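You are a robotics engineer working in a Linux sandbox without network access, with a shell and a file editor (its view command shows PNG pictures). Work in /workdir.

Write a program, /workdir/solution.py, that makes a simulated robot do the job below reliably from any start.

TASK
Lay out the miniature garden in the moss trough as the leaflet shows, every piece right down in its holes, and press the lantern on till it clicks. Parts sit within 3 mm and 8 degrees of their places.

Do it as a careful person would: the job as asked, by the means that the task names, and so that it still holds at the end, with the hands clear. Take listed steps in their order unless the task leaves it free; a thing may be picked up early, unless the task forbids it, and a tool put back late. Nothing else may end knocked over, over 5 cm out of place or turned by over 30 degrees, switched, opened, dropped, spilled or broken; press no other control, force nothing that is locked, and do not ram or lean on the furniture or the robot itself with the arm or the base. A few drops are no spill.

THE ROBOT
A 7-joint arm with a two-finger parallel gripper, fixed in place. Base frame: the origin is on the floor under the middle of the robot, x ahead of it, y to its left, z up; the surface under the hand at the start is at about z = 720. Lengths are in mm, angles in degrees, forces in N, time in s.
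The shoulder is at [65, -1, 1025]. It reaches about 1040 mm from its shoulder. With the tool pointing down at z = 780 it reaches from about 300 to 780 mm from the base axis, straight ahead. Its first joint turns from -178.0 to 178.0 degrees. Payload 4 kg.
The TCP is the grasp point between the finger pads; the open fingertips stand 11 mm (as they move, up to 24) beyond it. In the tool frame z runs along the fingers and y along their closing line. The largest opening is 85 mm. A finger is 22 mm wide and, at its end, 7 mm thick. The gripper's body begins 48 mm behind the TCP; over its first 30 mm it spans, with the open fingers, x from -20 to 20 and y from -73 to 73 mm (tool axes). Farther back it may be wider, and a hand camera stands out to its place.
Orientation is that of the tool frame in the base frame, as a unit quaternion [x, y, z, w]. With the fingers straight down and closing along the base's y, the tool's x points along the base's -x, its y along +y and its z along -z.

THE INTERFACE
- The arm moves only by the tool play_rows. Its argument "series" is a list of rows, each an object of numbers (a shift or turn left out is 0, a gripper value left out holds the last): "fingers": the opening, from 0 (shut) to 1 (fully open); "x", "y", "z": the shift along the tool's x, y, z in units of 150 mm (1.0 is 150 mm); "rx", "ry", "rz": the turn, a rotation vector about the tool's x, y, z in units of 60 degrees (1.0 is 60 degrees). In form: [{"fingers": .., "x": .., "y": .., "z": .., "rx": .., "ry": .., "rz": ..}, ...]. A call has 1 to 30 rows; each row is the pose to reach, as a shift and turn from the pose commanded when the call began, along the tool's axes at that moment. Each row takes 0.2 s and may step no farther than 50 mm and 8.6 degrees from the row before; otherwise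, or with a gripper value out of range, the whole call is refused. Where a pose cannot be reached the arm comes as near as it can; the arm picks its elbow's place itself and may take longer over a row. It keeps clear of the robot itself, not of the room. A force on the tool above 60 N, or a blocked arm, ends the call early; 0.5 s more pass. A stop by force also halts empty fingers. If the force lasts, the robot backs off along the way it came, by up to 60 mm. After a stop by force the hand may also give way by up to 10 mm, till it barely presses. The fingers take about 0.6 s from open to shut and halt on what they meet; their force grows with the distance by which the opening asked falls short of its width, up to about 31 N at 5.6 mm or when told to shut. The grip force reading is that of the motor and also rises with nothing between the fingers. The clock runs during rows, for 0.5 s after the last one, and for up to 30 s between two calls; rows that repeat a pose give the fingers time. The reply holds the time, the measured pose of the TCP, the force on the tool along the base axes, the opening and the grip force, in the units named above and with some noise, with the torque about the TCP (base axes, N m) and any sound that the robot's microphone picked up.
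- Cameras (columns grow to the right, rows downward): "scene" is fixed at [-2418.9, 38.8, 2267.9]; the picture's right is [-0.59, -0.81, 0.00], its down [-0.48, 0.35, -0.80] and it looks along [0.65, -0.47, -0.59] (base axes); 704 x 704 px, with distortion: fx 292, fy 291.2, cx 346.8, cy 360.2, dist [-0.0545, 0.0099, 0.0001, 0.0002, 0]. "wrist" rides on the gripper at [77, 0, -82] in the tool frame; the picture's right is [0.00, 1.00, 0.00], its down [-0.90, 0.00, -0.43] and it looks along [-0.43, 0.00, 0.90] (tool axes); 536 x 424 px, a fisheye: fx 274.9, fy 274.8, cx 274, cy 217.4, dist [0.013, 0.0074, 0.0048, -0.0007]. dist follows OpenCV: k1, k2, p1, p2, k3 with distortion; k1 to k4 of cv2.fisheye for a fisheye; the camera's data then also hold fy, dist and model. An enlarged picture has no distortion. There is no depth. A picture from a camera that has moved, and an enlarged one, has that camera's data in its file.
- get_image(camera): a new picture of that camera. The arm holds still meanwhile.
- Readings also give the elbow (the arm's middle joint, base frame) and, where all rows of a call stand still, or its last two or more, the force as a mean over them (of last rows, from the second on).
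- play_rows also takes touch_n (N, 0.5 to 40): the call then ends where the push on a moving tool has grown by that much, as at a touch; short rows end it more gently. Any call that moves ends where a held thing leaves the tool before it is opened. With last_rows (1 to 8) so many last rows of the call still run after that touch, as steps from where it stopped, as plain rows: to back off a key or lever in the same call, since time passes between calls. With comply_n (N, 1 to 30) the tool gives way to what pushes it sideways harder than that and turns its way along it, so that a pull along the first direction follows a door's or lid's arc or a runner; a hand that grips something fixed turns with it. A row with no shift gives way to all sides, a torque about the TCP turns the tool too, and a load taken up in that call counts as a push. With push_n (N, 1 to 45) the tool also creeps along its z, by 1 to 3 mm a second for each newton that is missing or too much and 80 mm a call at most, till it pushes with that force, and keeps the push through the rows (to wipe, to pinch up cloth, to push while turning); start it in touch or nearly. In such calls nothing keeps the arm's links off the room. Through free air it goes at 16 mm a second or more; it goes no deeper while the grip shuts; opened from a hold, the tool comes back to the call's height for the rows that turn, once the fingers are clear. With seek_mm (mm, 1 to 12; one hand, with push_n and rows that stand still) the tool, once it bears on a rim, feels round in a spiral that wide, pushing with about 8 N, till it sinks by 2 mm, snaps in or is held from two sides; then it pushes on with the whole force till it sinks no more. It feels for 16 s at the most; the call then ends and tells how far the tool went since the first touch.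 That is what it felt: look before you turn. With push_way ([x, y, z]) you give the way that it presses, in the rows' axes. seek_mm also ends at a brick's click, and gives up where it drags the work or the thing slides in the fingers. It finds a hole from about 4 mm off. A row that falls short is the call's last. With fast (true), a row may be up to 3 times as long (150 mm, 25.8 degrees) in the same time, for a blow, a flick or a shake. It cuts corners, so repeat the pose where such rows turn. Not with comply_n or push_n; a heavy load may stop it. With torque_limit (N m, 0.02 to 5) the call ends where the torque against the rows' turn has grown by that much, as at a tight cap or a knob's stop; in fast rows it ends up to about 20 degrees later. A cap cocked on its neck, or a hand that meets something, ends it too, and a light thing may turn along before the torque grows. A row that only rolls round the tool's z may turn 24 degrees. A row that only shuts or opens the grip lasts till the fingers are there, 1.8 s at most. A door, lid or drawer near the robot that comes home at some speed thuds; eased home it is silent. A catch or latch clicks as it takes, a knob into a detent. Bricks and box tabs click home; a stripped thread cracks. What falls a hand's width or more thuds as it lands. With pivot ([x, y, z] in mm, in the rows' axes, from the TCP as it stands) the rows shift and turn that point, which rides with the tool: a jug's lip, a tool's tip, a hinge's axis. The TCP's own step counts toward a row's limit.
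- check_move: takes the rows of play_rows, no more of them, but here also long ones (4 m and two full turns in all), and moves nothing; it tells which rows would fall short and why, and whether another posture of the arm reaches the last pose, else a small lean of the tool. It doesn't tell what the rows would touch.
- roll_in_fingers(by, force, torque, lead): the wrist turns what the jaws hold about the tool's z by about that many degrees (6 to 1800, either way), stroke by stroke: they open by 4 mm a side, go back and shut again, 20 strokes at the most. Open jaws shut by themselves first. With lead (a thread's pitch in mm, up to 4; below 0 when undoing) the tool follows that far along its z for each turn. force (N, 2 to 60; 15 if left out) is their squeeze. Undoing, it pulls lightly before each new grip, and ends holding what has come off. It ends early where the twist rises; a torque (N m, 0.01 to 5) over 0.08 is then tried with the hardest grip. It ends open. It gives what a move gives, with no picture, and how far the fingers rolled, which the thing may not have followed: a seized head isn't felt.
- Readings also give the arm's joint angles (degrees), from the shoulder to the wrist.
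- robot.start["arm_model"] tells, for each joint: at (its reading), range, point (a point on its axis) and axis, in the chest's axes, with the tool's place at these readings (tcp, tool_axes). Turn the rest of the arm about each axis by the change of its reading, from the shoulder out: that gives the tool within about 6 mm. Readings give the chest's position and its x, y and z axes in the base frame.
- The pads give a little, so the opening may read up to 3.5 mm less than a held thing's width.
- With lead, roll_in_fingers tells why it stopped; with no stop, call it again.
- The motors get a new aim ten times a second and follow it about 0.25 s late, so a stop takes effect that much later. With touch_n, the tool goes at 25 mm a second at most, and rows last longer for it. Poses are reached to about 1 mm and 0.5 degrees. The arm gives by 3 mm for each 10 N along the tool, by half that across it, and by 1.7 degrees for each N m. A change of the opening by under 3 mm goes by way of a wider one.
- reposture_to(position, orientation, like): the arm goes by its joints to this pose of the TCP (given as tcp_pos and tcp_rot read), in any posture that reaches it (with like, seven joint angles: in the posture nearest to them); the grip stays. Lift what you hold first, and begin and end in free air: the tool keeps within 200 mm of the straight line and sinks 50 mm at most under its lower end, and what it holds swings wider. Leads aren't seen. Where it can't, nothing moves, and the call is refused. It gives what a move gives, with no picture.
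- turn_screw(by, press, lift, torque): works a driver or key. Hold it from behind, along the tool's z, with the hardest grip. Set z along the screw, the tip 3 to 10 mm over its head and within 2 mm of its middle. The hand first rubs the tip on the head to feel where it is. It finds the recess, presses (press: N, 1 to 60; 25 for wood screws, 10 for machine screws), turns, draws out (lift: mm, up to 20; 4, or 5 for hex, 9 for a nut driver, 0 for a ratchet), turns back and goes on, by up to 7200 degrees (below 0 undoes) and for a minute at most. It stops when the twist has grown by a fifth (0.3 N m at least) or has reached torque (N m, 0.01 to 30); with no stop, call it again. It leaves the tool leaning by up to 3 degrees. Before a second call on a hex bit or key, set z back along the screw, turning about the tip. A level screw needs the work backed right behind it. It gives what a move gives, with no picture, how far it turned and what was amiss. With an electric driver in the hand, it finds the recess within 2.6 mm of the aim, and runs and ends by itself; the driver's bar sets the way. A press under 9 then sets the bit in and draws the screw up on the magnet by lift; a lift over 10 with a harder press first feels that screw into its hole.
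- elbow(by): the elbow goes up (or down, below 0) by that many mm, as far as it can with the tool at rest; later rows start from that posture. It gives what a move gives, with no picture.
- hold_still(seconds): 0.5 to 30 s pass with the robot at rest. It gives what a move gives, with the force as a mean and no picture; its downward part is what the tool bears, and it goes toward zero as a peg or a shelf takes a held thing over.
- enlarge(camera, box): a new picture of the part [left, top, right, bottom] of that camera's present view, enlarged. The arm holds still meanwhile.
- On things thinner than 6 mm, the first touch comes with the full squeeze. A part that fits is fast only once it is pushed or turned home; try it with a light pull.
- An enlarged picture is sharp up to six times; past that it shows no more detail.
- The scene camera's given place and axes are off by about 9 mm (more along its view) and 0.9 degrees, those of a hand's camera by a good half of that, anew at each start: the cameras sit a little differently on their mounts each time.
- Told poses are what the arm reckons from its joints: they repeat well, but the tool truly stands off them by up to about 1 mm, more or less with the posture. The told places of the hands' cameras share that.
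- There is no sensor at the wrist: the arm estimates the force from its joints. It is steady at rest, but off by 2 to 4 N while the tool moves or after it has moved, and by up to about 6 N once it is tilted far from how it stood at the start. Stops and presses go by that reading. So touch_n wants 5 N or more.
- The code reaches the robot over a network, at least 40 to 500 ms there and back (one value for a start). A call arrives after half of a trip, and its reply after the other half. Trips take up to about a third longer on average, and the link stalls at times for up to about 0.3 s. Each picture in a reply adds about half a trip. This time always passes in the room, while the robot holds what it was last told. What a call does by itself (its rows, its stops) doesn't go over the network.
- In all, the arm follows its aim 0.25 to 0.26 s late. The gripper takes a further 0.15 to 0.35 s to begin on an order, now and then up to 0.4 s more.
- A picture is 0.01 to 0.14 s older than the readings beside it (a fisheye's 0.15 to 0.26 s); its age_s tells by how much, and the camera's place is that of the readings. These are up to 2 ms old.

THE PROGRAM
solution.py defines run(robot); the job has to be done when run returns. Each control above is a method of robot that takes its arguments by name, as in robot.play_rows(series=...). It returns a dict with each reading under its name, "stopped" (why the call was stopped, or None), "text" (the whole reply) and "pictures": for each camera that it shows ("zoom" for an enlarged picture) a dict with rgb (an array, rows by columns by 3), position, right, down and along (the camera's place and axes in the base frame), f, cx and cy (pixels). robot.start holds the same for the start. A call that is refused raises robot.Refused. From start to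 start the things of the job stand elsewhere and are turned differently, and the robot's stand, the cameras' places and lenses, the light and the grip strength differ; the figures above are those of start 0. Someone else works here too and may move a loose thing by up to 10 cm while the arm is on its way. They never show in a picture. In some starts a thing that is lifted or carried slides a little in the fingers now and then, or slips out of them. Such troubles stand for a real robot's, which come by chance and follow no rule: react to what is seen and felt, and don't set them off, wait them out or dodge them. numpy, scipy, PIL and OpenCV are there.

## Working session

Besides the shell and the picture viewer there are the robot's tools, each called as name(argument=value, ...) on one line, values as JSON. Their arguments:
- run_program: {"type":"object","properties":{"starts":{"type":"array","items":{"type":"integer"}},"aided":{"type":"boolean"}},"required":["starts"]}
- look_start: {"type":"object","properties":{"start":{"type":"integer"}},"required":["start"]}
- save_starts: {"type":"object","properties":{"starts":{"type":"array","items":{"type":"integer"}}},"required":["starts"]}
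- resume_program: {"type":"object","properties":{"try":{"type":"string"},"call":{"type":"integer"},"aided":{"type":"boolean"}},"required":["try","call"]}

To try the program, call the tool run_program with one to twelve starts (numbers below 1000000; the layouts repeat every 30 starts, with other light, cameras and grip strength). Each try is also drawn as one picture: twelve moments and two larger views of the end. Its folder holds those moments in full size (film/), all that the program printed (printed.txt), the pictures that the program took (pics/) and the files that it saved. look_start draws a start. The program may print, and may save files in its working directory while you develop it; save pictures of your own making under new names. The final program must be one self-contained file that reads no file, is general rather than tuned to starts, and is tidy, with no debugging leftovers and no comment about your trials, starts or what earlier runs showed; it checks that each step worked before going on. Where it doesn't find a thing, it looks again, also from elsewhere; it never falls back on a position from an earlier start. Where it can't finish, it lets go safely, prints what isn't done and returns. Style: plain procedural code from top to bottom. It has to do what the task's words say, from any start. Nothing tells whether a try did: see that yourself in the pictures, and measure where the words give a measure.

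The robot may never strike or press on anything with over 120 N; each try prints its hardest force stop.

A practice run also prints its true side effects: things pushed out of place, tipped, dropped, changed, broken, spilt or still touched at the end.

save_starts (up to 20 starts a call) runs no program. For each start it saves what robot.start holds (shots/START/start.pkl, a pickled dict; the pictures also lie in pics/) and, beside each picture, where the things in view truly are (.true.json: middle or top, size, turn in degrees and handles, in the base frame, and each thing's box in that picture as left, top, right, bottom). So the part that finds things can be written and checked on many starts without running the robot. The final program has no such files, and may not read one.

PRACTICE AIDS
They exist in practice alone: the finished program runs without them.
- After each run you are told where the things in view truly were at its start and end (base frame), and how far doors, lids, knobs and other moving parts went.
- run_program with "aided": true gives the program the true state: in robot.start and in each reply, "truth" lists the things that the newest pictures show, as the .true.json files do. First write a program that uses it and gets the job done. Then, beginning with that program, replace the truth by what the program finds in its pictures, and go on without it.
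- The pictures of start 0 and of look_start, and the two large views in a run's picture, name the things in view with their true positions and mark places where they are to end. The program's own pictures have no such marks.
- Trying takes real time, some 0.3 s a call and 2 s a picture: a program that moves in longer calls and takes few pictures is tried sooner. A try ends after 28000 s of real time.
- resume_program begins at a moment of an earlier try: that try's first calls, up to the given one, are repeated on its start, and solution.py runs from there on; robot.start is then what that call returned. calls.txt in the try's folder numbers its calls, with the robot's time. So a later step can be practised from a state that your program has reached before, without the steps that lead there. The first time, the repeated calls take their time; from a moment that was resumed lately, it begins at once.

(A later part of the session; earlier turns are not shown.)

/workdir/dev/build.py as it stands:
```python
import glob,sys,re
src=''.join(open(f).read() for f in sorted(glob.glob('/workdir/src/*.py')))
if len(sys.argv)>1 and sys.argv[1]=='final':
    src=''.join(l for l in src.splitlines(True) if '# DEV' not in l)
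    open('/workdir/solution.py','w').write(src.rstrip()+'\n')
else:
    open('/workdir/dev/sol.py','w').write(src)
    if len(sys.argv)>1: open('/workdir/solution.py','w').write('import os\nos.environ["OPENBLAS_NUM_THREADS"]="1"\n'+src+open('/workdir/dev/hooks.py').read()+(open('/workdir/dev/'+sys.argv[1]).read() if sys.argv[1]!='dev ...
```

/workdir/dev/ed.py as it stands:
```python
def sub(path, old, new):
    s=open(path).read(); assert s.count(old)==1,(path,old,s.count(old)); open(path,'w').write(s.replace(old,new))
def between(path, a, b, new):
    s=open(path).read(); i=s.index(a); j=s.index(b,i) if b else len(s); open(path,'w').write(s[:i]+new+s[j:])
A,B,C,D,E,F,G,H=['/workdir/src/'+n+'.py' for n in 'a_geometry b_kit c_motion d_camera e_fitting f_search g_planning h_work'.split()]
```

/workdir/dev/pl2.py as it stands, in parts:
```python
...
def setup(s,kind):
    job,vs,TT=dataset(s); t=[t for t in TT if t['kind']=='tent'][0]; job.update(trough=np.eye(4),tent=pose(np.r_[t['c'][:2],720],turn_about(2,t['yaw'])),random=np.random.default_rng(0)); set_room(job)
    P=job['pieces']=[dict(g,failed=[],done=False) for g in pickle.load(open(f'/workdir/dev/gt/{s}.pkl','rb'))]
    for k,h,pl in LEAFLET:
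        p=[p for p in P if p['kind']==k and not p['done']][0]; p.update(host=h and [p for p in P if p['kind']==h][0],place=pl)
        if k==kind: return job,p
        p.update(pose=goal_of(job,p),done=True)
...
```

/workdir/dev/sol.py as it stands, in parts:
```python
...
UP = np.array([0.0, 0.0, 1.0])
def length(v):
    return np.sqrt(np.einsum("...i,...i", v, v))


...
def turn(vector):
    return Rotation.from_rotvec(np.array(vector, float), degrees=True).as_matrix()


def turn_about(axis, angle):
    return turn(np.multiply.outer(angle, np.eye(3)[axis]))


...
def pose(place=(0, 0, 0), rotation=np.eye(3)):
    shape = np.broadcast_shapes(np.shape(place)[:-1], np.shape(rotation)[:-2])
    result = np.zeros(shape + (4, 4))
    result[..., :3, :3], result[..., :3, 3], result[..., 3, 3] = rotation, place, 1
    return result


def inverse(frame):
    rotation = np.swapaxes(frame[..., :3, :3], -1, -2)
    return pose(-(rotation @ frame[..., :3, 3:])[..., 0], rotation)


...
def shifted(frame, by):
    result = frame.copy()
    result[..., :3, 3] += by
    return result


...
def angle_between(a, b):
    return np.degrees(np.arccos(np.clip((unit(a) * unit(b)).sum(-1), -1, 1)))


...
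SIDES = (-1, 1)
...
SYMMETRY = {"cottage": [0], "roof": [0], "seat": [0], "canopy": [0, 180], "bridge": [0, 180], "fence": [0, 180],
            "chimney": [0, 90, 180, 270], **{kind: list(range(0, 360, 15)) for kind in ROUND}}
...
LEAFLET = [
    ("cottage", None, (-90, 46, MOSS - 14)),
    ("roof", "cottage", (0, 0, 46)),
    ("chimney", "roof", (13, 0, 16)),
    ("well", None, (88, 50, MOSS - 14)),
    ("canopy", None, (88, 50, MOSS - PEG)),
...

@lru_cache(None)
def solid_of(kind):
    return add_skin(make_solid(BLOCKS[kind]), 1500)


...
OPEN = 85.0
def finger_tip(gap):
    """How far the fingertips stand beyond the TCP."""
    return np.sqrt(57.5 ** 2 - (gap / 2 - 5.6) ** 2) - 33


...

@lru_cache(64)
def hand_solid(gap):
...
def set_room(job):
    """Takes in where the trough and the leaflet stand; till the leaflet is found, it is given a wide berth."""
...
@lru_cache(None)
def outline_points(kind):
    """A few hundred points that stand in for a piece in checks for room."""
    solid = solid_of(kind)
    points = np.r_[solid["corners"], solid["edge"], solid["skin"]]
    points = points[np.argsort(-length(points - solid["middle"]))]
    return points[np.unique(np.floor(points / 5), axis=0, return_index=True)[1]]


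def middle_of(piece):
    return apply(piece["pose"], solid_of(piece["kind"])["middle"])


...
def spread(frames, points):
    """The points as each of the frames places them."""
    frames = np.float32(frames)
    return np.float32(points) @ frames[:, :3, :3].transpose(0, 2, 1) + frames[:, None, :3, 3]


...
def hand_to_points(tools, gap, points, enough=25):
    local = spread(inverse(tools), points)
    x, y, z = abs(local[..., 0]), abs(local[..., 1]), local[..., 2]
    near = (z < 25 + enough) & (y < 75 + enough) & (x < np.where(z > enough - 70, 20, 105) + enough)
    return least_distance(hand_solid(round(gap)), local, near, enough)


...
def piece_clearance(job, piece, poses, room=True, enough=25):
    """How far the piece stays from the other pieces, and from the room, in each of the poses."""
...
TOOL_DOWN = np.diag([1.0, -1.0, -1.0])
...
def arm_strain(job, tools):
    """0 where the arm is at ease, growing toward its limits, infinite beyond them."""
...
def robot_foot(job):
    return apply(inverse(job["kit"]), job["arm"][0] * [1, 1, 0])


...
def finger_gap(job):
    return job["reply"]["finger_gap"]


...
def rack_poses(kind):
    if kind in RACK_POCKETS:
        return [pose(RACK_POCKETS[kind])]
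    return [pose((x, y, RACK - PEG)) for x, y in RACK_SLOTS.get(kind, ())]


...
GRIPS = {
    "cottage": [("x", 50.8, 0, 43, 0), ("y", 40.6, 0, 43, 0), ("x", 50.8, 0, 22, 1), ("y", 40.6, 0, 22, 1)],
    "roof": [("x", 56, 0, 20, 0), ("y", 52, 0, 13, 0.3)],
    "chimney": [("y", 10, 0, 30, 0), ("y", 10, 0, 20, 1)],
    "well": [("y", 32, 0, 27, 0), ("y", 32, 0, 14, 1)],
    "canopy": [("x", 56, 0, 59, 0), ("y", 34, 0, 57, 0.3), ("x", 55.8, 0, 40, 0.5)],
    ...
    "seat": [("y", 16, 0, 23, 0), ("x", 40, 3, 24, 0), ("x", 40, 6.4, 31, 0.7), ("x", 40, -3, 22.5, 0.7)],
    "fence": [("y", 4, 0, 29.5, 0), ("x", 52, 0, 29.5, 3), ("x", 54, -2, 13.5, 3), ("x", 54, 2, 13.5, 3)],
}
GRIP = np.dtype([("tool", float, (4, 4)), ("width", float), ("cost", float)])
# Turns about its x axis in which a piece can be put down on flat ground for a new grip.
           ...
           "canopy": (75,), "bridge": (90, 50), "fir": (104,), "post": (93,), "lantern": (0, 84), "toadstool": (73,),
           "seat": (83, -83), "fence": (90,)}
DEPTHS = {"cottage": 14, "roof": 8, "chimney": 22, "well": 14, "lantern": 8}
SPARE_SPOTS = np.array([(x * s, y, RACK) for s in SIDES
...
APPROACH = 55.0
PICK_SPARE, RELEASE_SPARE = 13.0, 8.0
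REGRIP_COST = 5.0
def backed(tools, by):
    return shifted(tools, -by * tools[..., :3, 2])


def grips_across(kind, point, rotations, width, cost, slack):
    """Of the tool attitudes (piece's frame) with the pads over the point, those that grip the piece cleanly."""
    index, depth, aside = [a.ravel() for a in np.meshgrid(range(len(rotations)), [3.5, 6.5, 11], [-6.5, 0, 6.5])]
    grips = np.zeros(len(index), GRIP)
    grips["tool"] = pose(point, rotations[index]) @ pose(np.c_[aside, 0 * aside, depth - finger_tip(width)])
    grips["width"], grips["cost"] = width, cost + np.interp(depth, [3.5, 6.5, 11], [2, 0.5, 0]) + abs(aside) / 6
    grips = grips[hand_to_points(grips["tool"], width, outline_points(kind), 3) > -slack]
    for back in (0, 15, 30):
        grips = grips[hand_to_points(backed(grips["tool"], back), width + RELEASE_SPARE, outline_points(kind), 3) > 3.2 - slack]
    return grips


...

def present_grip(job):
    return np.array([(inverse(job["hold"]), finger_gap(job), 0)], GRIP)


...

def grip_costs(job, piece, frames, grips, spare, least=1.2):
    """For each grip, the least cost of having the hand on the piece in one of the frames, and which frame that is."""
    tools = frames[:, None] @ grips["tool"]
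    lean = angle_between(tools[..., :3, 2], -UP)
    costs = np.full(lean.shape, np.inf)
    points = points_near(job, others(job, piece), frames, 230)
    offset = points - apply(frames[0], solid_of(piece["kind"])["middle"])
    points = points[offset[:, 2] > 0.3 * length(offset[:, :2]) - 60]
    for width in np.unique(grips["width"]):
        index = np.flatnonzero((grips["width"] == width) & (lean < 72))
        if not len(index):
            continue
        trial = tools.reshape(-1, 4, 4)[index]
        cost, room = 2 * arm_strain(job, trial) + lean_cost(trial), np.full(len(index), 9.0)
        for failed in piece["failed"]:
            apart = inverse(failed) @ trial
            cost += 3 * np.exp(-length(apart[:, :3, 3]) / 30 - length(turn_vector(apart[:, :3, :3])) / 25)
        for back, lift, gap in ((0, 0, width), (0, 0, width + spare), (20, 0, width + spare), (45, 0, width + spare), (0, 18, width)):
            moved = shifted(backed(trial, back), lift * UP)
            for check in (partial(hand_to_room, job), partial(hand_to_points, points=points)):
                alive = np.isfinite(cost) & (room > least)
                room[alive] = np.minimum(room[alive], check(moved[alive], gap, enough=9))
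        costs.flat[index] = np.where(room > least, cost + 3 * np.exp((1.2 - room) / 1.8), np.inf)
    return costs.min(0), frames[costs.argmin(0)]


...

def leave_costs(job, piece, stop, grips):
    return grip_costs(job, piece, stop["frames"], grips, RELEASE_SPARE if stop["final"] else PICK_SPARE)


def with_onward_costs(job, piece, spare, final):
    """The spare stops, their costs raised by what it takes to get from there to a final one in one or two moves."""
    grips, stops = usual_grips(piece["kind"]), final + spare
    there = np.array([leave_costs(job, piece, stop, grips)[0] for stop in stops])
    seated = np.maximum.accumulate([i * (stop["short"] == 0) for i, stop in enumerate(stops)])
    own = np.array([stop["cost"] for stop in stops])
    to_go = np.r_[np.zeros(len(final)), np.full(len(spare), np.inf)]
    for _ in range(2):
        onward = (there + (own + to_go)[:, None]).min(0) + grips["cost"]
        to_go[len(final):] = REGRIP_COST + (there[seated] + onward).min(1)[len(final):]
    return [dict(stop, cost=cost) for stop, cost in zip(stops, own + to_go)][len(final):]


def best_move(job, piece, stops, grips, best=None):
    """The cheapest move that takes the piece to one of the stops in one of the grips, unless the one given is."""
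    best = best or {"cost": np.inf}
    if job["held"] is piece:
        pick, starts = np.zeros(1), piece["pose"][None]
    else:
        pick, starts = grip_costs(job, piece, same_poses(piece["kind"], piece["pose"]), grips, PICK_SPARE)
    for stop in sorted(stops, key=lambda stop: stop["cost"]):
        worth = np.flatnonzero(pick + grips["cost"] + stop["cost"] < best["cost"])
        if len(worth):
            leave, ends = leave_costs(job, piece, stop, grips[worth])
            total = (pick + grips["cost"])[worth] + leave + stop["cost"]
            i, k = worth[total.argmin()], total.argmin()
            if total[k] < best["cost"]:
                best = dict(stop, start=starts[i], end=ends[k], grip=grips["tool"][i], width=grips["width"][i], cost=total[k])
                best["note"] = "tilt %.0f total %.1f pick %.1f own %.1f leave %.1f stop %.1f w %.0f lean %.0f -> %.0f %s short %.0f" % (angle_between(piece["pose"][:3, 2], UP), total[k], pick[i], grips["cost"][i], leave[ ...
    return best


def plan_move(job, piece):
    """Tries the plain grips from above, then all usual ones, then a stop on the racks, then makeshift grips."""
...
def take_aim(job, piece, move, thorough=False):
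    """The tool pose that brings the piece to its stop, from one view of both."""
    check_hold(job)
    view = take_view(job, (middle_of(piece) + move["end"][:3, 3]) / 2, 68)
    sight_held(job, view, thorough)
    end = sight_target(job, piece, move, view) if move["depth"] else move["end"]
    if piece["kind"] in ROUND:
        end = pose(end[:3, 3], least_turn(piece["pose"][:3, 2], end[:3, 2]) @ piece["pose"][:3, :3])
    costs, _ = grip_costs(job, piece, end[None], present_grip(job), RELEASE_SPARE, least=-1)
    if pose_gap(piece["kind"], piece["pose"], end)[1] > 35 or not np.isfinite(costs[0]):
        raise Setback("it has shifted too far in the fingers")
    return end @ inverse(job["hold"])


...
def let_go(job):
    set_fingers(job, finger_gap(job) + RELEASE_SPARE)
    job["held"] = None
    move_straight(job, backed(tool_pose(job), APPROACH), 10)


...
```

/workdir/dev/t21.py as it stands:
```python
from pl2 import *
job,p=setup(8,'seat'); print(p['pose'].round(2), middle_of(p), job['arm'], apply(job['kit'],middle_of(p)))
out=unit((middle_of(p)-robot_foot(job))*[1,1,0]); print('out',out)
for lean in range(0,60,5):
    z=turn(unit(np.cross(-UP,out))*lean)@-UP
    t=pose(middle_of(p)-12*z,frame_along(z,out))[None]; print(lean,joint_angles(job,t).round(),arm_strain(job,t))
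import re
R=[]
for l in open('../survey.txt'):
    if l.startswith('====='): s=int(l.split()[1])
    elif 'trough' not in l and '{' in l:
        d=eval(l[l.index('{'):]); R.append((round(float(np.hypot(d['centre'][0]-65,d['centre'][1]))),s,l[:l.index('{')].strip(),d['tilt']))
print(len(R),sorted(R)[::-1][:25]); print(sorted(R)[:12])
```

```bash
cd /workdir/dev; sed -i "s/d\['tilt'\]/d.get('tilt')/" t21.py; python3 t21.py | tail -2
```

```text
438 [(908, 5, 'model fir tree', 0), (887, 16, 'thatched roof', 22), (887, 2, 'garden seat', 67), (886, 29, 'stone well', 0), (883, 28, 'garden seat', 86), (875, 23, 'model cottage', 10), (873, 6, 'model fir tree', 104), (870, 21, 'model lamp post', 0), (870, 18, 'thatched roof', 0), (859, 28, 'model fir tree', 0), (857, 2, 'stone well', 0), (856, 14, 'model fir tree', 104), (845, 2, 'model fir tree', 0), (841, 25, 'well canopy', 102), (840, 19, 'model cottage', 0), (834, 26, 'model cottage', 25), (831, 8, 'garden seat', 84), (829, 13, 'model cottage', 10), (828, 10, 'model fir tree', 0), (819, 20, 'garden seat', 65), (814, 9, 'kitchen scale tare button', None), (812, 6, 'stone well', 24), (808, 28, 'model lamp post', 0), (805, 15, 'thatched roof', 25), (802, 18, 'well canopy', 74)]
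[(275, 24, 'spotted toadstool', 0), (281, 7, 'spotted toadstool', 0), (288, 11, 'spotted toadstool', 0), (301, 24, 'well canopy', 0), (302, 22, 'stone well', 0), (312, 22, 'arched bridge', 91), (315, 27, 'spotted toadstool', 0), (319, 24, 'spotted toadstool', 0), (320, 22, 'spotted toadstool', 0), (321, 3, 'arched bridge', 95), (323, 27, 'spotted toadstool', 0), (326, 4, 'spotted toadstool', 0)]
```

```bash
cd /workdir/dev; cat > mc.py <<'E'
from pl2 import *
def ground(p):
    x,y=abs(p[...,0]),abs(p[...,1])
    return np.where((x<139)&(y<94),762,np.where((x>175)&(x<375)&(y<122.5),744,np.where((x<410)&(y<145),730,720)))
def settle(kind,xy,R,rnd):
    s=solid_of(kind); com=s['skin'].mean(0); P=np.r_[s['corners'],s['edge'][::2],s['skin'][::3]]-com
    def h(R,xy): 
        q=P@R.transpose(0,2,1); q[...,:2]+=xy[:,None]; return (ground(q)-q[...,2]).max(1)
    for sw in [4]*45+[1.5]*15+[.4]*10:
        st=rnd.normal(size=(24,3))*[sw,sw,sw/4]; st[0]=0; d=rnd.normal(size=(24,2))*sw/8; d[0]=0
        T=turn(st)@R; H=h(T,xy+d)+0.002*length(st); i=H.argmin(); R,xy,z=T[i],xy+d[i],H[i]
    return pose(np.r_[xy,z]-R@com,R)
def case(seed):
    rnd=np.random.default_rng(seed); s=rnd.integers(13); kind=LEAFLET[rnd.integers(15)][0]
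    job,p=setup(s,kind); home=(rack_poses(kind) or [pose((-330,-70,0))]); home=home[rnd.integers(len(home))][:2,3]
    while True:
        xy=home+rnd.uniform(-120,120,2)
        if ground(xy)==762 or ground(xy)==744 and rnd.random()<.8 or abs(xy[0])>440: continue
        R=turn_about(2,rnd.uniform(0,360))@turn_about(0,0 if rnd.random()<.5 else 70)@turn_about(2,rnd.uniform(0,360))
        T=settle(kind,xy,R,rnd)
        if piece_clearance(job,p,T[None],room=False)[0]>1: break
    p['pose']=T; return s,job,p
if __name__=='__main__':
    seeds=range(int(sys.argv[1]),int(sys.argv[2])) if sys.argv[1]!='l' else map(int,sys.argv[2:])
    for seed in seeds:
        f=f'mc/{seed}.pkl'
        if not os.path.exists(f):
            s,job,p=case(seed); pickle.dump((s,{k:v for k,v in job.items() if k not in('cal','lens','scenery','room')},p),open(f,'wb'))
        s,job,p=pickle.load(open(f,'rb')); set_room(job)
        L=[]; sol.log=lambda *a:L.append(' '.join(map(str,a))); t0=time.process_time()
        try: m=plan_move(job,p); msg=L[-1]
        except Setback as e: msg='FAIL FAIL %s tilt %.0f'%(p['kind'],angle_between(p['pose'][:3,2],UP))
        print(seed,s,'%.1fs'%(time.process_time()-t0),msg[5:],middle_of(p).round(),'r %.0f'%length((middle_of(p)-robot_foot(job))[:2]),flush=True)
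E
mkdir -p mc; python3 - <<'E'
from ed import *
sub(B,'("chimney", "roof", (13, 0, 16))','("chimney", "roof", (13, 0, 18))')
sub(G,'"chimney": 22','"chimney": 20')
E
python3 build.py; (timeout 560 python3 mc.py 0 200 > mc0a.txt & timeout 560 python3 mc.py 200 400 > mc0b.txt; wait); cat mc0?.txt | wc -l; grep -h FAIL mc0?.txt; grep -c MAKESHIFT mc0?.txt
```

```text
400
5 8 0.6s FAIL fence tilt 97 [257. -49. 748.] r 475
13 11 0.6s FAIL fence tilt 109 [ 297. -155.  731.] r 448
17 9 0.5s FAIL fence tilt 95 [ 375. -154.  731.] r 524
20 11 2.2s FAIL canopy tilt 90 [433. 125. 748.] r 748
21 3 3.1s FAIL seat tilt 62 [-281.  145.  736.] r 686
23 0 4.3s FAIL toadstool tilt 73 [150.  82. 739.] r 643
24 4 2.1s FAIL canopy tilt 98 [208. 174. 752.] r 667
25 6 4.0s FAIL chimney tilt 90 [-298. -172.  725.] r 467
27 0 4.3s FAIL toadstool tilt 73 [152. -30. 739.] r 537
31 7 0.6s FAIL fence tilt 97 [ 213. -195.  724.] r 286
32 11 4.4s FAIL chimney tilt 90 [-168.   29.  735.] r 515
36 4 4.4s FAIL chimney tilt 90 [-167.  -81.  735.] r 431
38 3 6.5s FAIL post tilt 93 [-402. -154.  727.] r 532
42 1 2.9s FAIL seat tilt 133 [-421.  127.  729.] r 773
43 6 3.7s FAIL toadstool tilt 73 [ 94. 105. 739.] r 712
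51 4 0.6s FAIL fence tilt 81 [ 165. -164.  728.] r 334
55 12 0.6s FAIL fence tilt 79 [ 158. -164.  728.] r 373
56 4 4.3s FAIL toadstool tilt 73 [154.  47. 739.] r 530
57 0 4.1s FAIL toadstool tilt 73 [151. -31. 739.] r 535
64 6 0.5s FAIL fence tilt 97 [ 116. -136.  734.] r 490
66 12 0.6s FAIL fence tilt 97 [ 409. -130.  734.] r 500
68 6 5.9s FAIL post tilt 93 [-427.  -11.  727.] r 671
73 10 5.9s FAIL post tilt 93 [-389. -123.  737.] r 652
74 2 0.5s FAIL fence tilt 97 [ 325. -204.  724.] r 530
80 11 2.0s FAIL seat tilt 81 [-434. -101.  739.] r 548
82 9 0.5s FAIL fence tilt 98 [ 422. -158.  729.] r 555
84 8 4.0s FAIL toadstool tilt 73 [155. 110. 739.] r 628
93 12 0.5s FAIL fence tilt 97 [ 385. -202.  724.] r 428
98 4 0.5s FAIL fence tilt 90 [ 118. -150.  732.] r 330
100 9 0.5s FAIL fence tilt 119 [ 275. -152.  731.] r 462
101 4 0.5s FAIL fence tilt 99 [ 335. -160.  730.] r 436
102 5 3.4s FAIL chimney tilt 90 [-164.  -97.  735.] r 608
104 9 0.5s FAIL fence tilt 97 [ 248. -181.  724.] r 424
110 7 0.6s FAIL fence tilt 97 [ 412. -195.  724.] r 394
118 5 0.5s FAIL fence tilt 99 [ 266. -161.  730.] r 495
121 3 4.0s FAIL toadstool tilt 73 [149. -80. 739.] r 405
122 11 0.5s FAIL fence tilt 73 [ 229. -149.  734.] r 407
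125 5 0.5s FAIL fence tilt 108 [389.  36. 742.] r 723
132 11 4.3s FAIL chimney tilt 90 [-150.  -30.  735.] r 454
133 6 0.5s FAIL fence tilt 93 [257.  42. 771.] r 712
134 10 0.5s FAIL fence tilt 97 [404. -31. 734.] r 581
137 6 0.5s FAIL fence tilt 97 [217. -38. 748.] r 623
140 8 4.2s FAIL toadstool tilt 73 [ 232. -135.  739.] r 387
141 5 2.6s FAIL seat tilt 85 [-388.  -68.  744.] r 760
145 6 3.5s FAIL toadstool tilt 73 [250. 140. 739.] r 797
146 11 0.5s FAIL fence tilt 62 [ 302. -137.  738.] r 464
151 9 5.7s FAIL post tilt 93 [-436.  -32.  727.] r 675
153 9 0.5s FAIL fence tilt 91 [ 429. -119.  729.] r 587
158 5 0.5s FAIL fence tilt 97 [441. -69. 724.] r 651
161 12 5.5s FAIL post tilt 93 [-294. -132.  737.] r 574
163 5 0.5s FAIL fence tilt 108 [423. -50. 729.] r 658
168 5 2.3s FAIL canopy tilt 75 [222. 174. 732.] r 815
174 4 0.5s FAIL fence tilt 102 [422. -56. 731.] r 571
176 2 0.5s FAIL fence tilt 79 [431.   1. 728.] r 759
177 8 5.2s FAIL post tilt 93 [-388.  -46.  737.] r 735
179 12 0.5s FAIL fence tilt 95 [ 433. -125.  729.] r 519
183 12 0.5s FAIL fence tilt 97 [ 267. -191.  724.] r 376
190 3 6.2s FAIL post tilt 93 [-391.    4.  737.] r 632
191 1 0.5s FAIL fence tilt 97 [404.  -7. 734.] r 567
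194 12 0.6s FAIL fence tilt 107 [432. -84. 727.] r 552
198 5 2.9s FAIL seat tilt 90 [-402.  -39.  738.] r 791
201 3 0.7s FAIL fence tilt 96 [418.  73. 731.] r 666
205 7 0.6s FAIL fence tilt 80 [ 397. -168.  728.] r 403
206 6 0.5s FAIL fence tilt 108 [ 346. -140.  738.] r 616
208 11 0.6s FAIL fence tilt 67 [152. -77. 752.] r 428
217 9 0.5s FAIL fence tilt 97 [ 319. -211.  724.] r 444
218 7 0.6s FAIL fence tilt 98 [ 163. -161.  729.] r 308
220 10 0.6s FAIL fence tilt 98 [425.  11. 730.] r 627
223 4 0.6s FAIL fence tilt 75 [ 366. -141.  736.] r 471
227 5 5.6s FAIL post tilt 93 [-349. -161.  727.] r 666
229 6 0.5s FAIL fence tilt 119 [ 204. -150.  731.] r 519
235 8 5.9s FAIL post tilt 93 [-392.    9.  737.] r 774
237 10 6.1s FAIL post tilt 93 [-394.  -54.  737.] r 701
240 11 4.3s FAIL toadstool tilt 73 [158.  10. 739.] r 511
249 9 0.6s FAIL fence tilt 97 [ 329. -199.  724.] r 460
256 5 3.6s FAIL toadstool tilt 114 [ 169. -107.  747.] r 529
259 2 2.1s FAIL lantern tilt 84 [-387.   13.  739.] r 763
260 12 0.6s FAIL fence tilt 70 [ 371. -147.  731.] r 465
262 9 0.5s FAIL fence tilt 78 [424. -19. 729.] r 658
268 8 0.6s FAIL fence tilt 90 [423. -17. 730.] r 559
271 12 3.1s FAIL seat tilt 90 [-400.   17.  738.] r 754
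273 1 4.2s FAIL chimney tilt 90 [-149.  -44.  735.] r 478
274 6 0.5s FAIL fence tilt 73 [ 355. -149.  734.] r 616
275 2 0.5s FAIL fence tilt 97 [ 111. -199.  724.] r 446
276 8 0.6s FAIL fence tilt 97 [ 401. -183.  724.] r 404
277 1 6.1s FAIL post tilt 93 [-423.  -89.  727.] r 624
278 6 3.8s FAIL toadstool tilt 73 [156.  44. 739.] r 672
279 7 3.6s FAIL cottage tilt 112 [-230.  138.  764.] r 701
280 5 0.5s FAIL fence tilt 83 [385. -27. 744.] r 663
292 12 4.2s FAIL toadstool tilt 73 [159.  72. 739.] r 609
296 1 4.0s FAIL toadstool tilt 73 [163. -65. 739.] r 413
305 4 3.9s FAIL toadstool tilt 73 [  91. -124.  739.] r 349
313 4 3.9s FAIL toadstool tilt 73 [164. -76. 739.] r 415
314 6 0.5s FAIL fence tilt 94 [ 161. -154.  731.] r 494
316 0 0.5s FAIL fence tilt 98 [432. -85. 729.] r 645
318 1 0.6s FAIL fence tilt 97 [ 330. -187.  724.] r 381
320 3 0.5s FAIL fence tilt 97 [246. -10. 748.] r 507
328 3 0.5s FAIL fence tilt 69 [394. -49. 739.] r 555
330 6 0.5s FAIL fence tilt 97 [406. -92. 734.] r 693
333 3 0.5s FAIL fence tilt 97 [330. -18. 748.] r 541
336 4 0.5s FAIL fence tilt 97 [ 330. -200.  724.] r 405
340 0 0.5s FAIL fence tilt 88 [393.   3. 740.] r 684
344 2 3.3s FAIL toadstool tilt 73 [325. -10. 753.] r 697
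345 3 4.1s FAIL toadstool tilt 73 [247. 140. 739.] r 645
351 7 4.2s FAIL toadstool tilt 73 [273. -78. 753.] r 416
353 2 2.5s FAIL seat tilt 133 [-427.   75.  729.] r 836
360 11 0.5s FAIL fence tilt 77 [ 154. -115.  740.] r 395
362 9 3.7s FAIL chimney tilt 108 [-189. -160.  730.] r 427
363 1 0.5s FAIL fence tilt 99 [ 324. -130.  743.] r 421
365 1 2.8s FAIL seat tilt 81 [-418.  104.  734.] r 753
368 12 2.5s FAIL canopy tilt 74 [435. 149. 737.] r 755
369 9 3.1s FAIL seat tilt 90 [-432. -104.  728.] r 620
370 4 0.5s FAIL fence tilt 92 [ 199. -157.  730.] r 356
373 7 0.5s FAIL fence tilt 97 [ 294. -187.  724.] r 326
375 3 0.5s FAIL fence tilt 87 [ 223. -157.  730.] r 366
381 10 0.6s FAIL fence tilt 75 [419. -67. 730.] r 557
390 8 4.1s FAIL toadstool tilt 73 [252. 132. 739.] r 654
398 11 0.5s FAIL fence tilt 109 [ 277. -164.  728.] r 428
mc0a.txt:26
mc0b.txt:25
```

```bash
cd /workdir; cp -r src src_v2; cd dev; cat ed.py; python3 - <<'E'
from ed import *
s=open(G).read()
a=s.index('def grips_across('); b=s.index('def present_grip(')
s=s[:a]+'''def clean_grips(kind, grips):
    """Those of the grips in which the hand comes in freely and meets the piece with its pads alone."""
    kept = [grips[:0]]
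    for width in np.unique(grips["width"]):
        some = grips[grips["width"] == width]
        for back, spare, least in ((0, 0, -0.7), (0, SPARE, 2.5), (15, SPARE, 2.5), (30, SPARE, 2.5)):
            some = some[hand_to_points(backed(some["tool"], back), width + spare, outline_points(kind), 3) > least]
        kept.append(some)
    return np.concatenate(kept)


def as_grips(tips, width, cost):
    """Grips from tool poses that have their origin between the fingertips."""
    grips = np.zeros(len(tips), GRIP)
    grips["tool"], grips["width"], grips["cost"] = backed(tips, finger_tip(width)[..., None]), width, cost
    return grips


@lru_cache(None)
def usual_grips(kind):
    flips = turn_about(2, [0] if 180 in SYMMETRY[kind] else [0, 180])
    rotations = (flips[:, None] @ TOOL_DOWN @ turn_about(1, np.arange(-180, 180, 7.5))).reshape(-1, 3, 3)
    grips = []
    for (axis, width, across, up, cost), (aside, depth, extra) in product(GRIPS[kind], PAD_SPOTS):
        frames = pose((0, across, up) if axis == "x" else (across, 0, up), turn_about(2, 90 * (axis == "x")) @ rotations)
        grips.append(as_grips(frames @ pose((aside, 0, depth)), width, cost + extra))
    return clean_grips(kind, np.concatenate(grips))


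def grips_at(kind, tips):
    """Closes the pads on the piece from each fingertip pose; keeps the grips whose two contacts face each other."""
    x, y, z = np.moveaxis(spread(inverse(tips), outline_points(kind, 2.5)), 2, 0)
    inset = np.minimum(11 - abs(x), -z)
    ends, insets, lows, highs = [], [], [], []
    for side in SIDES:
        ends.append((side * y).max(1, where=inset > -0.5, initial=-99))
        contact = (side * y > ends[-1][:, None] - 0.6) & (inset > 2)
        insets.append(inset.max(1, where=contact, initial=0))
        lows.append([v.min(1, where=contact, initial=99) for v in (x, z)])
        highs.append([v.max(1, where=contact, initial=-99) for v in (x, z)])
    width = np.clip(np.round(ends[0] + ends[1]), 1, OPEN)
    skew = length(np.maximum(np.max(lows, 0) - np.min(highs, 0), 0).T) / width
    weight_at = spread(inverse(tips), solid_of(kind)["skin"].mean(0)[None])[:, 0, ::2]
    lever = length(np.mean(lows + highs, 0).T - weight_at)
    cost = 2 + 12 * skew + lever / 6 + 5 * np.exp(1 - np.min(insets, 0) / 2)
    grips = as_grips(shifted(tips, tips[:, :3, 1] * (ends[1] - ends[0])[:, None] / 2), width, cost)
    return grips[(skew < 0.4) & (width > 2) & (width < OPEN - SPARE)]


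def makeshift_grips(job, piece, count=40000):
    """Grips at random from about above, for getting a piece out of a tight corner."""
    kind, random = piece["kind"], job["random"]
    leans = random.normal(size=(count, 3)) * [1, 1, 0] * random.uniform(3, 30, (count, 1))
    rotations = piece["pose"][:3, :3].T @ turn(leans) @ turn_about(2, random.uniform(0, 360, count)) @ TOOL_DOWN
    tips = pose(random.choice(outline_points(kind), count), rotations) @ pose(random.uniform((-9, 0, 2), (9, 0, 9), (count, 3)))
    tips = tips[np.isfinite(arm_strain(job, piece["pose"] @ backed(tips, 22)))]
    return clean_grips(kind, np.concatenate([grips_at(kind, part) for part in np.array_split(tips, 40)]))


'''+s[b:]
open(G,'w').write(s)
sub(G,'PICK_SPARE, RELEASE_SPARE = 13.0, 8.0','SPARE = 8.0')
sub(G,'GRIP = np.dtype(','''# Where on the pad that point may lie (aside from its middle, in from its end), and at what further cost.
PAD_SPOTS = [(aside, depth, cost + abs(aside) / 6) for depth, cost in ((3.5, 2), (6.5, 0.5), (11, 0))
             for aside in (-6.5, 0, 6.5)] + [(-9, 2, 9), (9, 2, 9)]
GRIP = np.dtype(''')
sub(G,'def grip_costs(job, piece, frames, grips, spare, least=1.2):','def grip_costs(job, piece, frames, grips, least=0.0):')
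sub(G,'(0, 0, width + spare), (20, 0, width + spare), (45, 0, width + spare)','(0, 0, width + SPARE), (20, 0, width + SPARE), (45, 0, width + SPARE)')
sub(G,'cost + 3 * np.exp((1.2 - room) / 1.8), np.inf)','cost + 3 * np.exp((1.2 - room) / 1.8) + 4 * (room < 1.2), np.inf)')
sub(G,'''def leave_costs(job, piece, stop, grips):
    return grip_costs(job, piece, stop["frames"], grips, RELEASE_SPARE if stop["final"] else PICK_SPARE)


''','')
sub(G,'leave_costs(job, piece, stop, grips)[0]','grip_costs(job, piece, stop["frames"], grips)[0]')
sub(G,'leave_costs(job, piece, stop, grips[worth])','grip_costs(job, piece, stop["frames"], grips[worth])')
sub(G,'grips, PICK_SPARE)','grips)')
sub(G,'("x", 52, 0, 29.5, 3), ("x", 54, -2, 13.5, 3)','("x", 52, -1, 30, 2), ("x", 52, 1, 30, 2), ("x", 54, -2, 13.5, 3)')
sub(G,'"fence": (90,)','"fence": (97,)')
sub(C,'''def outline_points(kind):
    """A few hundred points that stand in for a piece in checks for room."""''','''def outline_points(kind, spacing=5):
    """Points that stand in for a piece in checks for room."""''')
sub(C,'np.floor(points / 5)','np.floor(points / spacing)')
sub(B,'@lru_cache(64)','@lru_cache(None)')
sub(H,'present_grip(job), RELEASE_SPARE, least=-1)','present_grip(job), least=-1)')
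sub(H,'finger_gap(job) + RELEASE_SPARE','finger_gap(job) + SPARE')
E
grep -n "_SPARE" ../src/*.py; python3 build.py; grep -h FAIL mc0?.txt | cut -d' ' -f1 > fails0; (timeout 560 python3 mc.py l $(head -58 fails0) > mc1a.txt & timeout 560 python3 mc.py l $(tail -n +59 fails0) > mc1b.txt; wait); cat mc1?.txt | wc -l; grep -h FAIL mc1?.txt; grep -v FAIL mc1a.txt | head -30
```

```text
def sub(path, old, new):
    s=open(path).read(); assert s.count(old)==1,(path,old,s.count(old)); open(path,'w').write(s.replace(old,new))
def between(path, a, b, new):
    s=open(path).read(); i=s.index(a); j=s.index(b,i) if b else len(s); open(path,'w').write(s[:i]+new+s[j:])
A,B,C,D,E,F,G,H=['/workdir/src/'+n+'.py' for n in 'a_geometry b_kit c_motion d_camera e_fitting f_search g_planning h_work'.split()]
../src/h_work.py:26:    kind, gap = piece["kind"], move["width"] + PICK_SPARE
118
20 11 2.3s FAIL canopy tilt 90 [433. 125. 748.] r 748
24 4 2.3s FAIL canopy tilt 98 [208. 174. 752.] r 667
132 11 4.4s FAIL chimney tilt 90 [-150.  -30.  735.] r 454
133 6 2.0s FAIL fence tilt 93 [257.  42. 771.] r 712
176 2 1.4s FAIL fence tilt 79 [431.   1. 728.] r 759
277 1 7.0s FAIL post tilt 93 [-423.  -89.  727.] r 624
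353 2 2.0s FAIL seat tilt 133 [-427.   75.  729.] r 836
5 8 1.4s fence tilt 97 total 27.7 pick 12.4 own 11.0 leave 4.3 stop 0.0 w 52 lean 52 -> 45 final short 0 [257. -49. 748.] r 475
13 11 1.0s fence tilt 109 total 28.7 pick 7.6 own 11.0 leave 4.8 stop 5.3 w 52 lean 64 -> 45 [320. -35. 732.] tilt 0 short 0 [ 297. -155.  731.] r 448
17 9 2.3s fence tilt 95 total 48.5 pick 3.0 own 9.6 leave 2.4 stop 33.5 w 18 lean 21 -> 10 [256. -26. 750.] tilt 97 short 0 MAKESHIFT 56.1 [ 375. -154.  731.] r 524
21 3 3.2s seat tilt 62 total 27.7 pick 0.7 own 6.3 leave 2.3 stop 18.5 w 16 lean 7 -> 37 [-272.  -67.  749.] tilt 83 short 0 MAKESHIFT inf [-281.  145.  736.] r 686
23 0 5.5s toadstool tilt 73 total 17.2 pick 0.4 own 6.0 leave 0.5 stop 10.2 w 33 lean 3 -> 12 [-291.  -40.  747.] tilt 73 short 0 MAKESHIFT inf [150.  82. 739.] r 643
25 6 3.4s chimney tilt 90 total 27.9 pick 0.9 own 4.5 leave 0.9 stop 21.6 w 11 lean 1 -> 1 [-270.  -65.  749.] tilt 90 short 0 MAKESHIFT 34.0 [-298. -172.  725.] r 467
27 0 6.2s toadstool tilt 73 total 17.0 pick 1.5 own 4.3 leave 1.0 stop 10.2 w 33 lean 15 -> 15 [-255.  -25.  747.] tilt 73 short 0 MAKESHIFT inf [152. -30. 739.] r 537
31 7 1.1s fence tilt 97 total 26.4 pick 11.2 own 11.0 leave 4.1 stop 0.0 w 52 lean 59 -> 38 final short 0 [ 213. -195.  724.] r 286
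32 11 4.3s chimney tilt 90 total 30.6 pick 1.0 own 6.1 leave 1.0 stop 22.5 w 42 lean 2 -> 2 [-291.  -40.  749.] tilt 90 short 0 MAKESHIFT inf [-168.   29.  735.] r 515
36 4 4.3s chimney tilt 90 total 30.0 pick 1.4 own 4.6 leave 1.4 stop 22.6 w 43 lean 5 -> 5 [-249.  -40.  749.] tilt 90 short 0 MAKESHIFT inf [-167.  -81.  735.] r 431
38 3 6.8s post tilt 93 total 30.3 pick 2.4 own 6.3 leave 6.2 stop 15.4 w 60 lean 4 -> 60 [-249.   76.  753.] tilt 93 short 0 MAKESHIFT inf [-402. -154.  727.] r 532
42 1 2.7s seat tilt 133 total 30.3 pick 1.3 own 4.2 leave 5.4 stop 19.5 w 40 lean 13 -> 63 [-298.  -93.  749.] tilt 83 short 0 MAKESHIFT 40.5 [-421.  127.  729.] r 773
43 6 4.5s toadstool tilt 73 total 34.8 pick 1.5 own 11.2 leave 10.6 stop 11.4 w 22 lean 18 -> 69 [-300.  -65.  747.] tilt 73 short 0 MAKESHIFT inf [ 94. 105. 739.] r 712
51 4 1.1s fence tilt 81 total 28.3 pick 9.5 own 11.0 leave 2.5 stop 5.3 w 52 lean 44 -> 38 [320. -35. 732.] tilt 0 short 0 [ 165. -164.  728.] r 334
55 12 1.1s fence tilt 79 total 25.9 pick 11.7 own 11.0 leave 3.2 stop 0.0 w 52 lean 42 -> 38 final short 0 [ 158. -164.  728.] r 373
56 4 6.7s toadstool tilt 73 total 22.6 pick 1.8 own 10.1 leave 0.5 stop 10.2 w 19 lean 29 -> 21 [249.   5. 747.] tilt 73 short 0 MAKESHIFT inf [154.  47. 739.] r 530
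57 0 6.2s toadstool tilt 73 total 21.3 pick 2.2 own 6.0 leave 2.3 stop 10.8 w 33 lean 8 -> 51 [-270.  -61.  747.] tilt 73 short 0 MAKESHIFT inf [151. -31. 739.] r 535
64 6 2.2s fence tilt 97 total 40.9 pick 1.3 own 6.5 leave 1.2 stop 31.9 w 52 lean 2 -> 2 [-271.  -66.  750.] tilt 97 short 0 MAKESHIFT inf [ 116. -136.  734.] r 490
66 12 2.3s fence tilt 97 total 40.8 pick 2.2 own 6.1 leave 1.0 stop 31.4 w 54 lean 4 -> 1 [256. -26. 750.] tilt 97 short 0 [ 409. -130.  734.] r 500
68 6 5.6s post tilt 93 total 24.0 pick 1.6 own 6.1 leave 0.9 stop 15.4 w 60 lean 18 -> 18 [-315.  -80.  753.] tilt 93 short 0 MAKESHIFT inf [-427.  -11.  727.] r 671
73 10 5.7s post tilt 93 total 25.0 pick 0.9 own 5.0 leave 3.4 stop 15.7 w 59 lean 13 -> 43 [-325.    5.  753.] tilt 93 short 0 MAKESHIFT 26.7 [-389. -123.  737.] r 652
74 2 1.0s fence tilt 97 total 27.4 pick 12.4 own 11.0 leave 4.0 stop 0.0 w 52 lean 59 -> 38 final short 0 [ 325. -204.  724.] r 530
80 11 3.1s seat tilt 81 total 30.8 pick 0.9 own 7.7 leave 3.4 stop 18.8 w 26 lean 35 -> 54 [-325.   -6.  749.] tilt 83 short 0 MAKESHIFT inf [-434. -101.  739.] r 548
82 9 2.1s fence tilt 98 total 40.1 pick 1.2 own 5.0 leave 0.5 stop 33.5 w 54 lean 12 -> 1 [256. -26. 750.] tilt 97 short 0 MAKESHIFT 42.2 [ 422. -158.  729.] r 555
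84 8 6.8s toadstool tilt 73 total 23.6 pick 4.0 own 7.9 leave 1.4 stop 10.2 w 24 lean 24 -> 24 [291.   5. 747.] tilt 73 short 0 MAKESHIFT inf [155. 110. 739.] r 628
93 12 1.2s fence tilt 97 total 27.3 pick 13.2 own 11.0 leave 3.1 stop 0.0 w 52 lean 59 -> 38 final short 0 [ 385. -202.  724.] r 428
98 4 1.1s fence tilt 90 total 31.5 pick 10.3 own 11.0 leave 4.9 stop 5.3 w 52 lean 47 -> 45 [320. -35. 732.] tilt 0 short 0 [ 118. -150.  732.] r 330
100 9 2.0s fence tilt 119 total 41.1 pick 0.3 own 6.2 leave 1.1 stop 33.5 w 54 lean 0 -> 22 [256. -26. 750.] tilt 97 short 0 MAKESHIFT 43.3 [ 275. -152.  731.] r 462
101 4 2.1s fence tilt 99 total 51.0 pick 0.6 own 13.1 leave 1.2 stop 36.0 w 17 lean 4 -> 9 [284. -54. 750.] tilt 97 short 0 MAKESHIFT 60.6 [ 335. -160.  730.] r 436
102 5 2.9s chimney tilt 90 total 29.4 pick 1.6 own 5.5 leave 0.5 stop 21.8 w 43 lean 2 -> 2 [-255.  -25.  749.] tilt 90 short 0 MAKESHIFT inf [-164.  -97.  735.] r 608
```

```bash
cd /workdir; grep -B12 -A1 "untangle True False" runs/013_start14/log.txt | cut -c1-260 | head -16; grep -B22 "c762 v174. untangle True" runs/013_start3/log.txt | cut -c1-280 | sed -n '1,8p;18,23p'; cat runs/013_start*/log.txt | grep CHECK | sed 's/.*(row [0-9]*: //; s/short by.*degrees//' | sort | uniq -c | sort -rn | head -20
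```

```text
[ 252 c157 v44]    grip 56.2 56.0 43.1 [-0.8, -1.9, 1.0]
[ 254 c158 v44] untangle False False [90.5, 79.1, 29.2, 17.3, -39.9, 83.8, -105.3] [[ 62.  68.   0.  27.  -4.  99. -17.]]
[ 254 c159 v44] CHECK would fall short: row 3, 4 (row 3: joint 4 at its end (1 is at the shoulder); short by 24.0 mm and 0.0 degrees; another posture of the arm reaches the last pose)
[ 254 c160 v44] CHECK would fall short: row 3, 4, 14, 15, 16, 17, 18, 19, 20, 21 (row 3: joint 4 at its end (1 is at the shoulder); short by 60.0 mm and 0.0 degrees; another posture of the arm reaches the last pose)
[ 254 c161 v44] CHECK would fall short: row 3, 4 (row 3: joint 4 at its end (1 is at the shoulder); short by 24.0 mm and 0.0 degrees; another posture of the arm reaches the last pose)
[ 254 c162 v44] CHECK would fall short: row 3, 4, 15, 16, 17, 18, 19, 20, 21 (row 3: joint 4 at its end (1 is at the shoulder); short by 60.0 mm and 0.0 degrees; another posture of the arm reaches the last pose)
[ 254 c163 v44] CHECK would fall short: row 3, 4, 5 (row 3: joint 4 at its end (1 is at the shoulder); short by 24.0 mm and 0.0 degrees; another posture of the arm reaches the last pose)
[ 254 c164 v44] CHECK would fall short: row 3, 4, 5, 13, 14, 15, 16, 17, 18, 19, 20, 21 (row 3: joint 4 at its end (1 is at the shoulder); short by 60.0 mm and 0.0 degrees; another posture of the arm reaches the last pose)
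[ 254 c165 v44] CHECK would fall short: row 3, 4 (row 3: joint 4 at its end (1 is at the shoulder); short by 24.0 mm and 0.0 degrees; another posture of the arm reaches the last pose)
[ 254 c166 v44] CHECK would fall short: row 2, 3, 4, 15, 16, 17, 18, 19, 20, 21 (row 2: joint 4 at its end (1 is at the shoulder); short by 24.0 mm and 0.0 degrees; another posture of the arm reaches the last pose)
[ 254 c167 v44] CHECK would fall short: row 3, 4, 5, 6 (row 3: joint 4 at its end (1 is at the shoulder); short by 24.0 mm and 0.0 degrees; another posture of the arm reaches the last pose)
[ 254 c168 v44] CHECK would fall short: row 2, 3, 4, 5, 12, 13, 14, 15, 16, 17, 18, 19, 20, 21, 22 (row 2: joint 4 at its end (1 is at the shoulder); short by 24.0 mm and 0.0 degrees; another posture of the arm reaches the last pose)
[ 254 c168 v44] untangle True False [90.5, 79.1, 29.2, 17.3, -39.9, 83.8, -105.3] [[ 62.  68.   0.  27.  -4.  99. -17.]]
[ 276 c174 v45]    close loose 0.90 0.81 tight 0.79 0.54 (([0.3, 0.5, 4.5]), ([-0.7,  7.8, -0.7])) (([0.4, 0.1, 0.3]), ([ 0.1, -1.3,  0. ]))
[1346 c742 v174] CHECK would fall short: row 18, 19, 20, 21, 22, 23, 24, 25, 26, 27, 28, 29, 30 (row 18: joint 7 at its end (1 is at the shoulder); short by 1.0 mm and 160.0 degrees; another posture of the arm reaches the last pose)
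[1346 c743 v174] CHECK would fall short: row 21, 22, 23, 24, 25, 26, 27, 28, 29, 30 (row 21: joint 7 at its end (1 is at the shoulder); short by 2.0 mm and 161.0 degrees; another posture of the arm reaches the last pose)
[1346 c744 v174] CHECK would fall short: row 21, 22, 23, 24, 25, 26, 27, 28, 29, 30 (row 21: joint 7 at its end (1 is at the shoulder); short by 3.0 mm and 158.0 degrees; another posture of the arm reaches the last pose)
[1346 c745 v174] CHECK would fall short: row 22, 23, 24, 25, 26, 27, 28, 29, 30 (row 22: joint 7 at its end (1 is at the shoulder); short by 3.0 mm and 156.0 degrees; another posture of the arm reaches the last pose)
[1346 c746 v174] CHECK would fall short: row 21, 22, 23, 24, 25, 26, 27, 28, 29, 30 (row 21: joint 7 at its end (1 is at the shoulder); short by 4.0 mm and 154.0 degrees; another posture of the arm reaches the last pose)
[1346 c747 v174] CHECK would fall short: row 23, 24, 25, 26, 27, 28, 29, 30 (row 23: joint 7 at its end (1 is at the shoulder); short by 4.0 mm and 153.0 degrees; another posture of the arm reaches the last pose)
[1346 c747 v174] untangle False False [-14.0, 23.3, -26.9, 132.5, 72.7, 43.4, 149.5] [[-45.  37.  -0.  88. -19.  72. -36.]]
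[1346 c748 v174] CHECK would fall short: row 17, 18, 19, 20, 21, 22, 23, 24 (row 17: joint 7 at its end (1 is at the shoulder); short by 3.0 mm and 157.0 degrees; another posture of the arm reaches the last pose)
[1346 c758 v174] CHECK would fall short: row 22, 23, 24, 25, 26, 27, 28, 29, 30 (row 22: joint 6, 7 at its end (1 is at the shoulder); short by 5.0 mm and 153.0 degrees; another posture of the arm reaches the last pose)
[1346 c759 v174] CHECK would fall short: row 6, 7, 8, 9, 10, 11, 12, 13, 14, 15, 16, 17, 18, 19, 20, 21, 22, 23, 24, 25, 26, 27, 28 (row 6: joint 7 at its end (1 is at the shoulder); short by 4.0 mm and 5.0 degrees; another posture of the arm reaches the last pose)
[1346 c760 v174] CHECK would fall short: row 21, 22, 23, 24, 25, 26, 27, 28, 29, 30 (row 21: joint 6, 7 at its end (1 is at the shoulder); short by 4.0 mm and 154.0 degrees; another posture of the arm reaches the last pose)
[1346 c761 v174] CHECK would fall short: row 9, 10, 11, 12, 13, 14, 15, 16, 17, 18, 19, 20, 21, 22, 23, 24, 25, 26, 27, 28, 29, 30 (row 9: joint 6, 7 at its end (1 is at the shoulder); short by 3.0 mm and 3.0 degrees; another posture of the arm reaches the last pose)
[1346 c762 v174] CHECK would fall short: row 23, 24, 25, 26, 27, 28, 29, 30 (row 23: joint 6, 7 at its end (1 is at the shoulder); short by 4.0 mm and 152.0 degrees; another posture of the arm reaches the last pose)
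[1346 c762 v174] untangle True False [-14.0, 23.3, -26.9, 132.5, 72.7, 43.4, 149.5] [[-45.  37.  -0.  88. -19.  72. -36.]]
    168 joint 7 at its end (1 is at the shoulder); ; another posture of the arm reaches the last pose)
    129 joint 6, 7 at its end (1 is at the shoulder); ; another posture of the arm reaches the last pose)
     21 joint 4 at its end (1 is at the shoulder); ; another posture of the arm reaches the last pose)
     12 joint 5, 7 at its end (1 is at the shoulder); ; another posture of the arm reaches the last pose)
      3 joint 4, 5 at its end (1 is at the shoulder); ; another posture of the arm reaches the last pose)
      2 joint 6 at its end (1 is at the shoulder); ; another posture of the arm reaches the last pose)
      2 joint 4, 5, 7 at its end (1 is at the shoulder); ; another posture of the arm reaches the last pose)
      1 joint 4, 6 at its end (1 is at the shoulder); ; another posture of the arm reaches the last pose)
```

```bash
cd /workdir/dev; cat t15.py
```

```text
from pl2 import *
s=int(sys.argv[1]); job,p=setup(s,'seat'); S=pickle.load(open(f'/workdir/shots/{s}/start.pkl','rb')); job['model']={k:np.array(v,float) for k,v in S['arm_model'].items()}
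sol.robot_agrees=lambda j,t:True; sol.clear_route=lambda j,t,g:t
def put(T,q): B=job['kit']@T; job['reply']={'joint angles':q,'tcp_pos':B[:3,3],'tcp_rot':Rotation.from_matrix(B[:3,:3]).as_quat(),'finger_gap':30}
T=easy_pose(job,np.zeros(3),500,950); put(T,joint_angles(job,T[None])[0]); R=np.random.default_rng(1); st=np.zeros((2,2,2),int); tr0=0
for i in range(300):
    while True:
        G=pose([R.uniform(-420,420),R.uniform(-200,150),R.uniform(760,900)],turn(np.r_[unit(R.normal(size=2))*R.uniform(0,60),0])@turn_about(2,R.uniform(0,360))@TOOL_DOWN)
        if arm_strain(job,G[None])[0]<1.2: break
    if abs(job['reply']['joint angles'][2])>28 and not tr0: put(T,joint_angles(job,T[None])[0])
    tr=int(wrist_trouble(joint_angles(job,G[None]))[0]>0)
    r=find_route(job,G,30,G); st[tr0,tr,int(r is None)]+=1
    if r is None:
        b=np.clip((T+G)[:3,3]/2,[-250,-80,0],[300,30,950]); Hh=easy_pose(job,b,np.clip(length((b-robot_foot(job))[:2]),470,600),920); q0=np.round(job['reply']['joint angles']); r1=find_route(job,Hh,30,Hh)
        put(Hh,joint_angles(job,Hh[None])[0]); r=find_route(job,G,30,G)
        if r is None or r1 is None: print(q0,joint_angles(job,G[None])[0].round(),r1 is not None,r is not None)
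        if r is None: T=Hh; tr0=0; continue
    put(G,joints_along(job,r)[-1]); T=G; tr0=tr
    if not tr and i%5==0: put(T,joint_angles(job,T[None])[0])
print(st.tolist())
```

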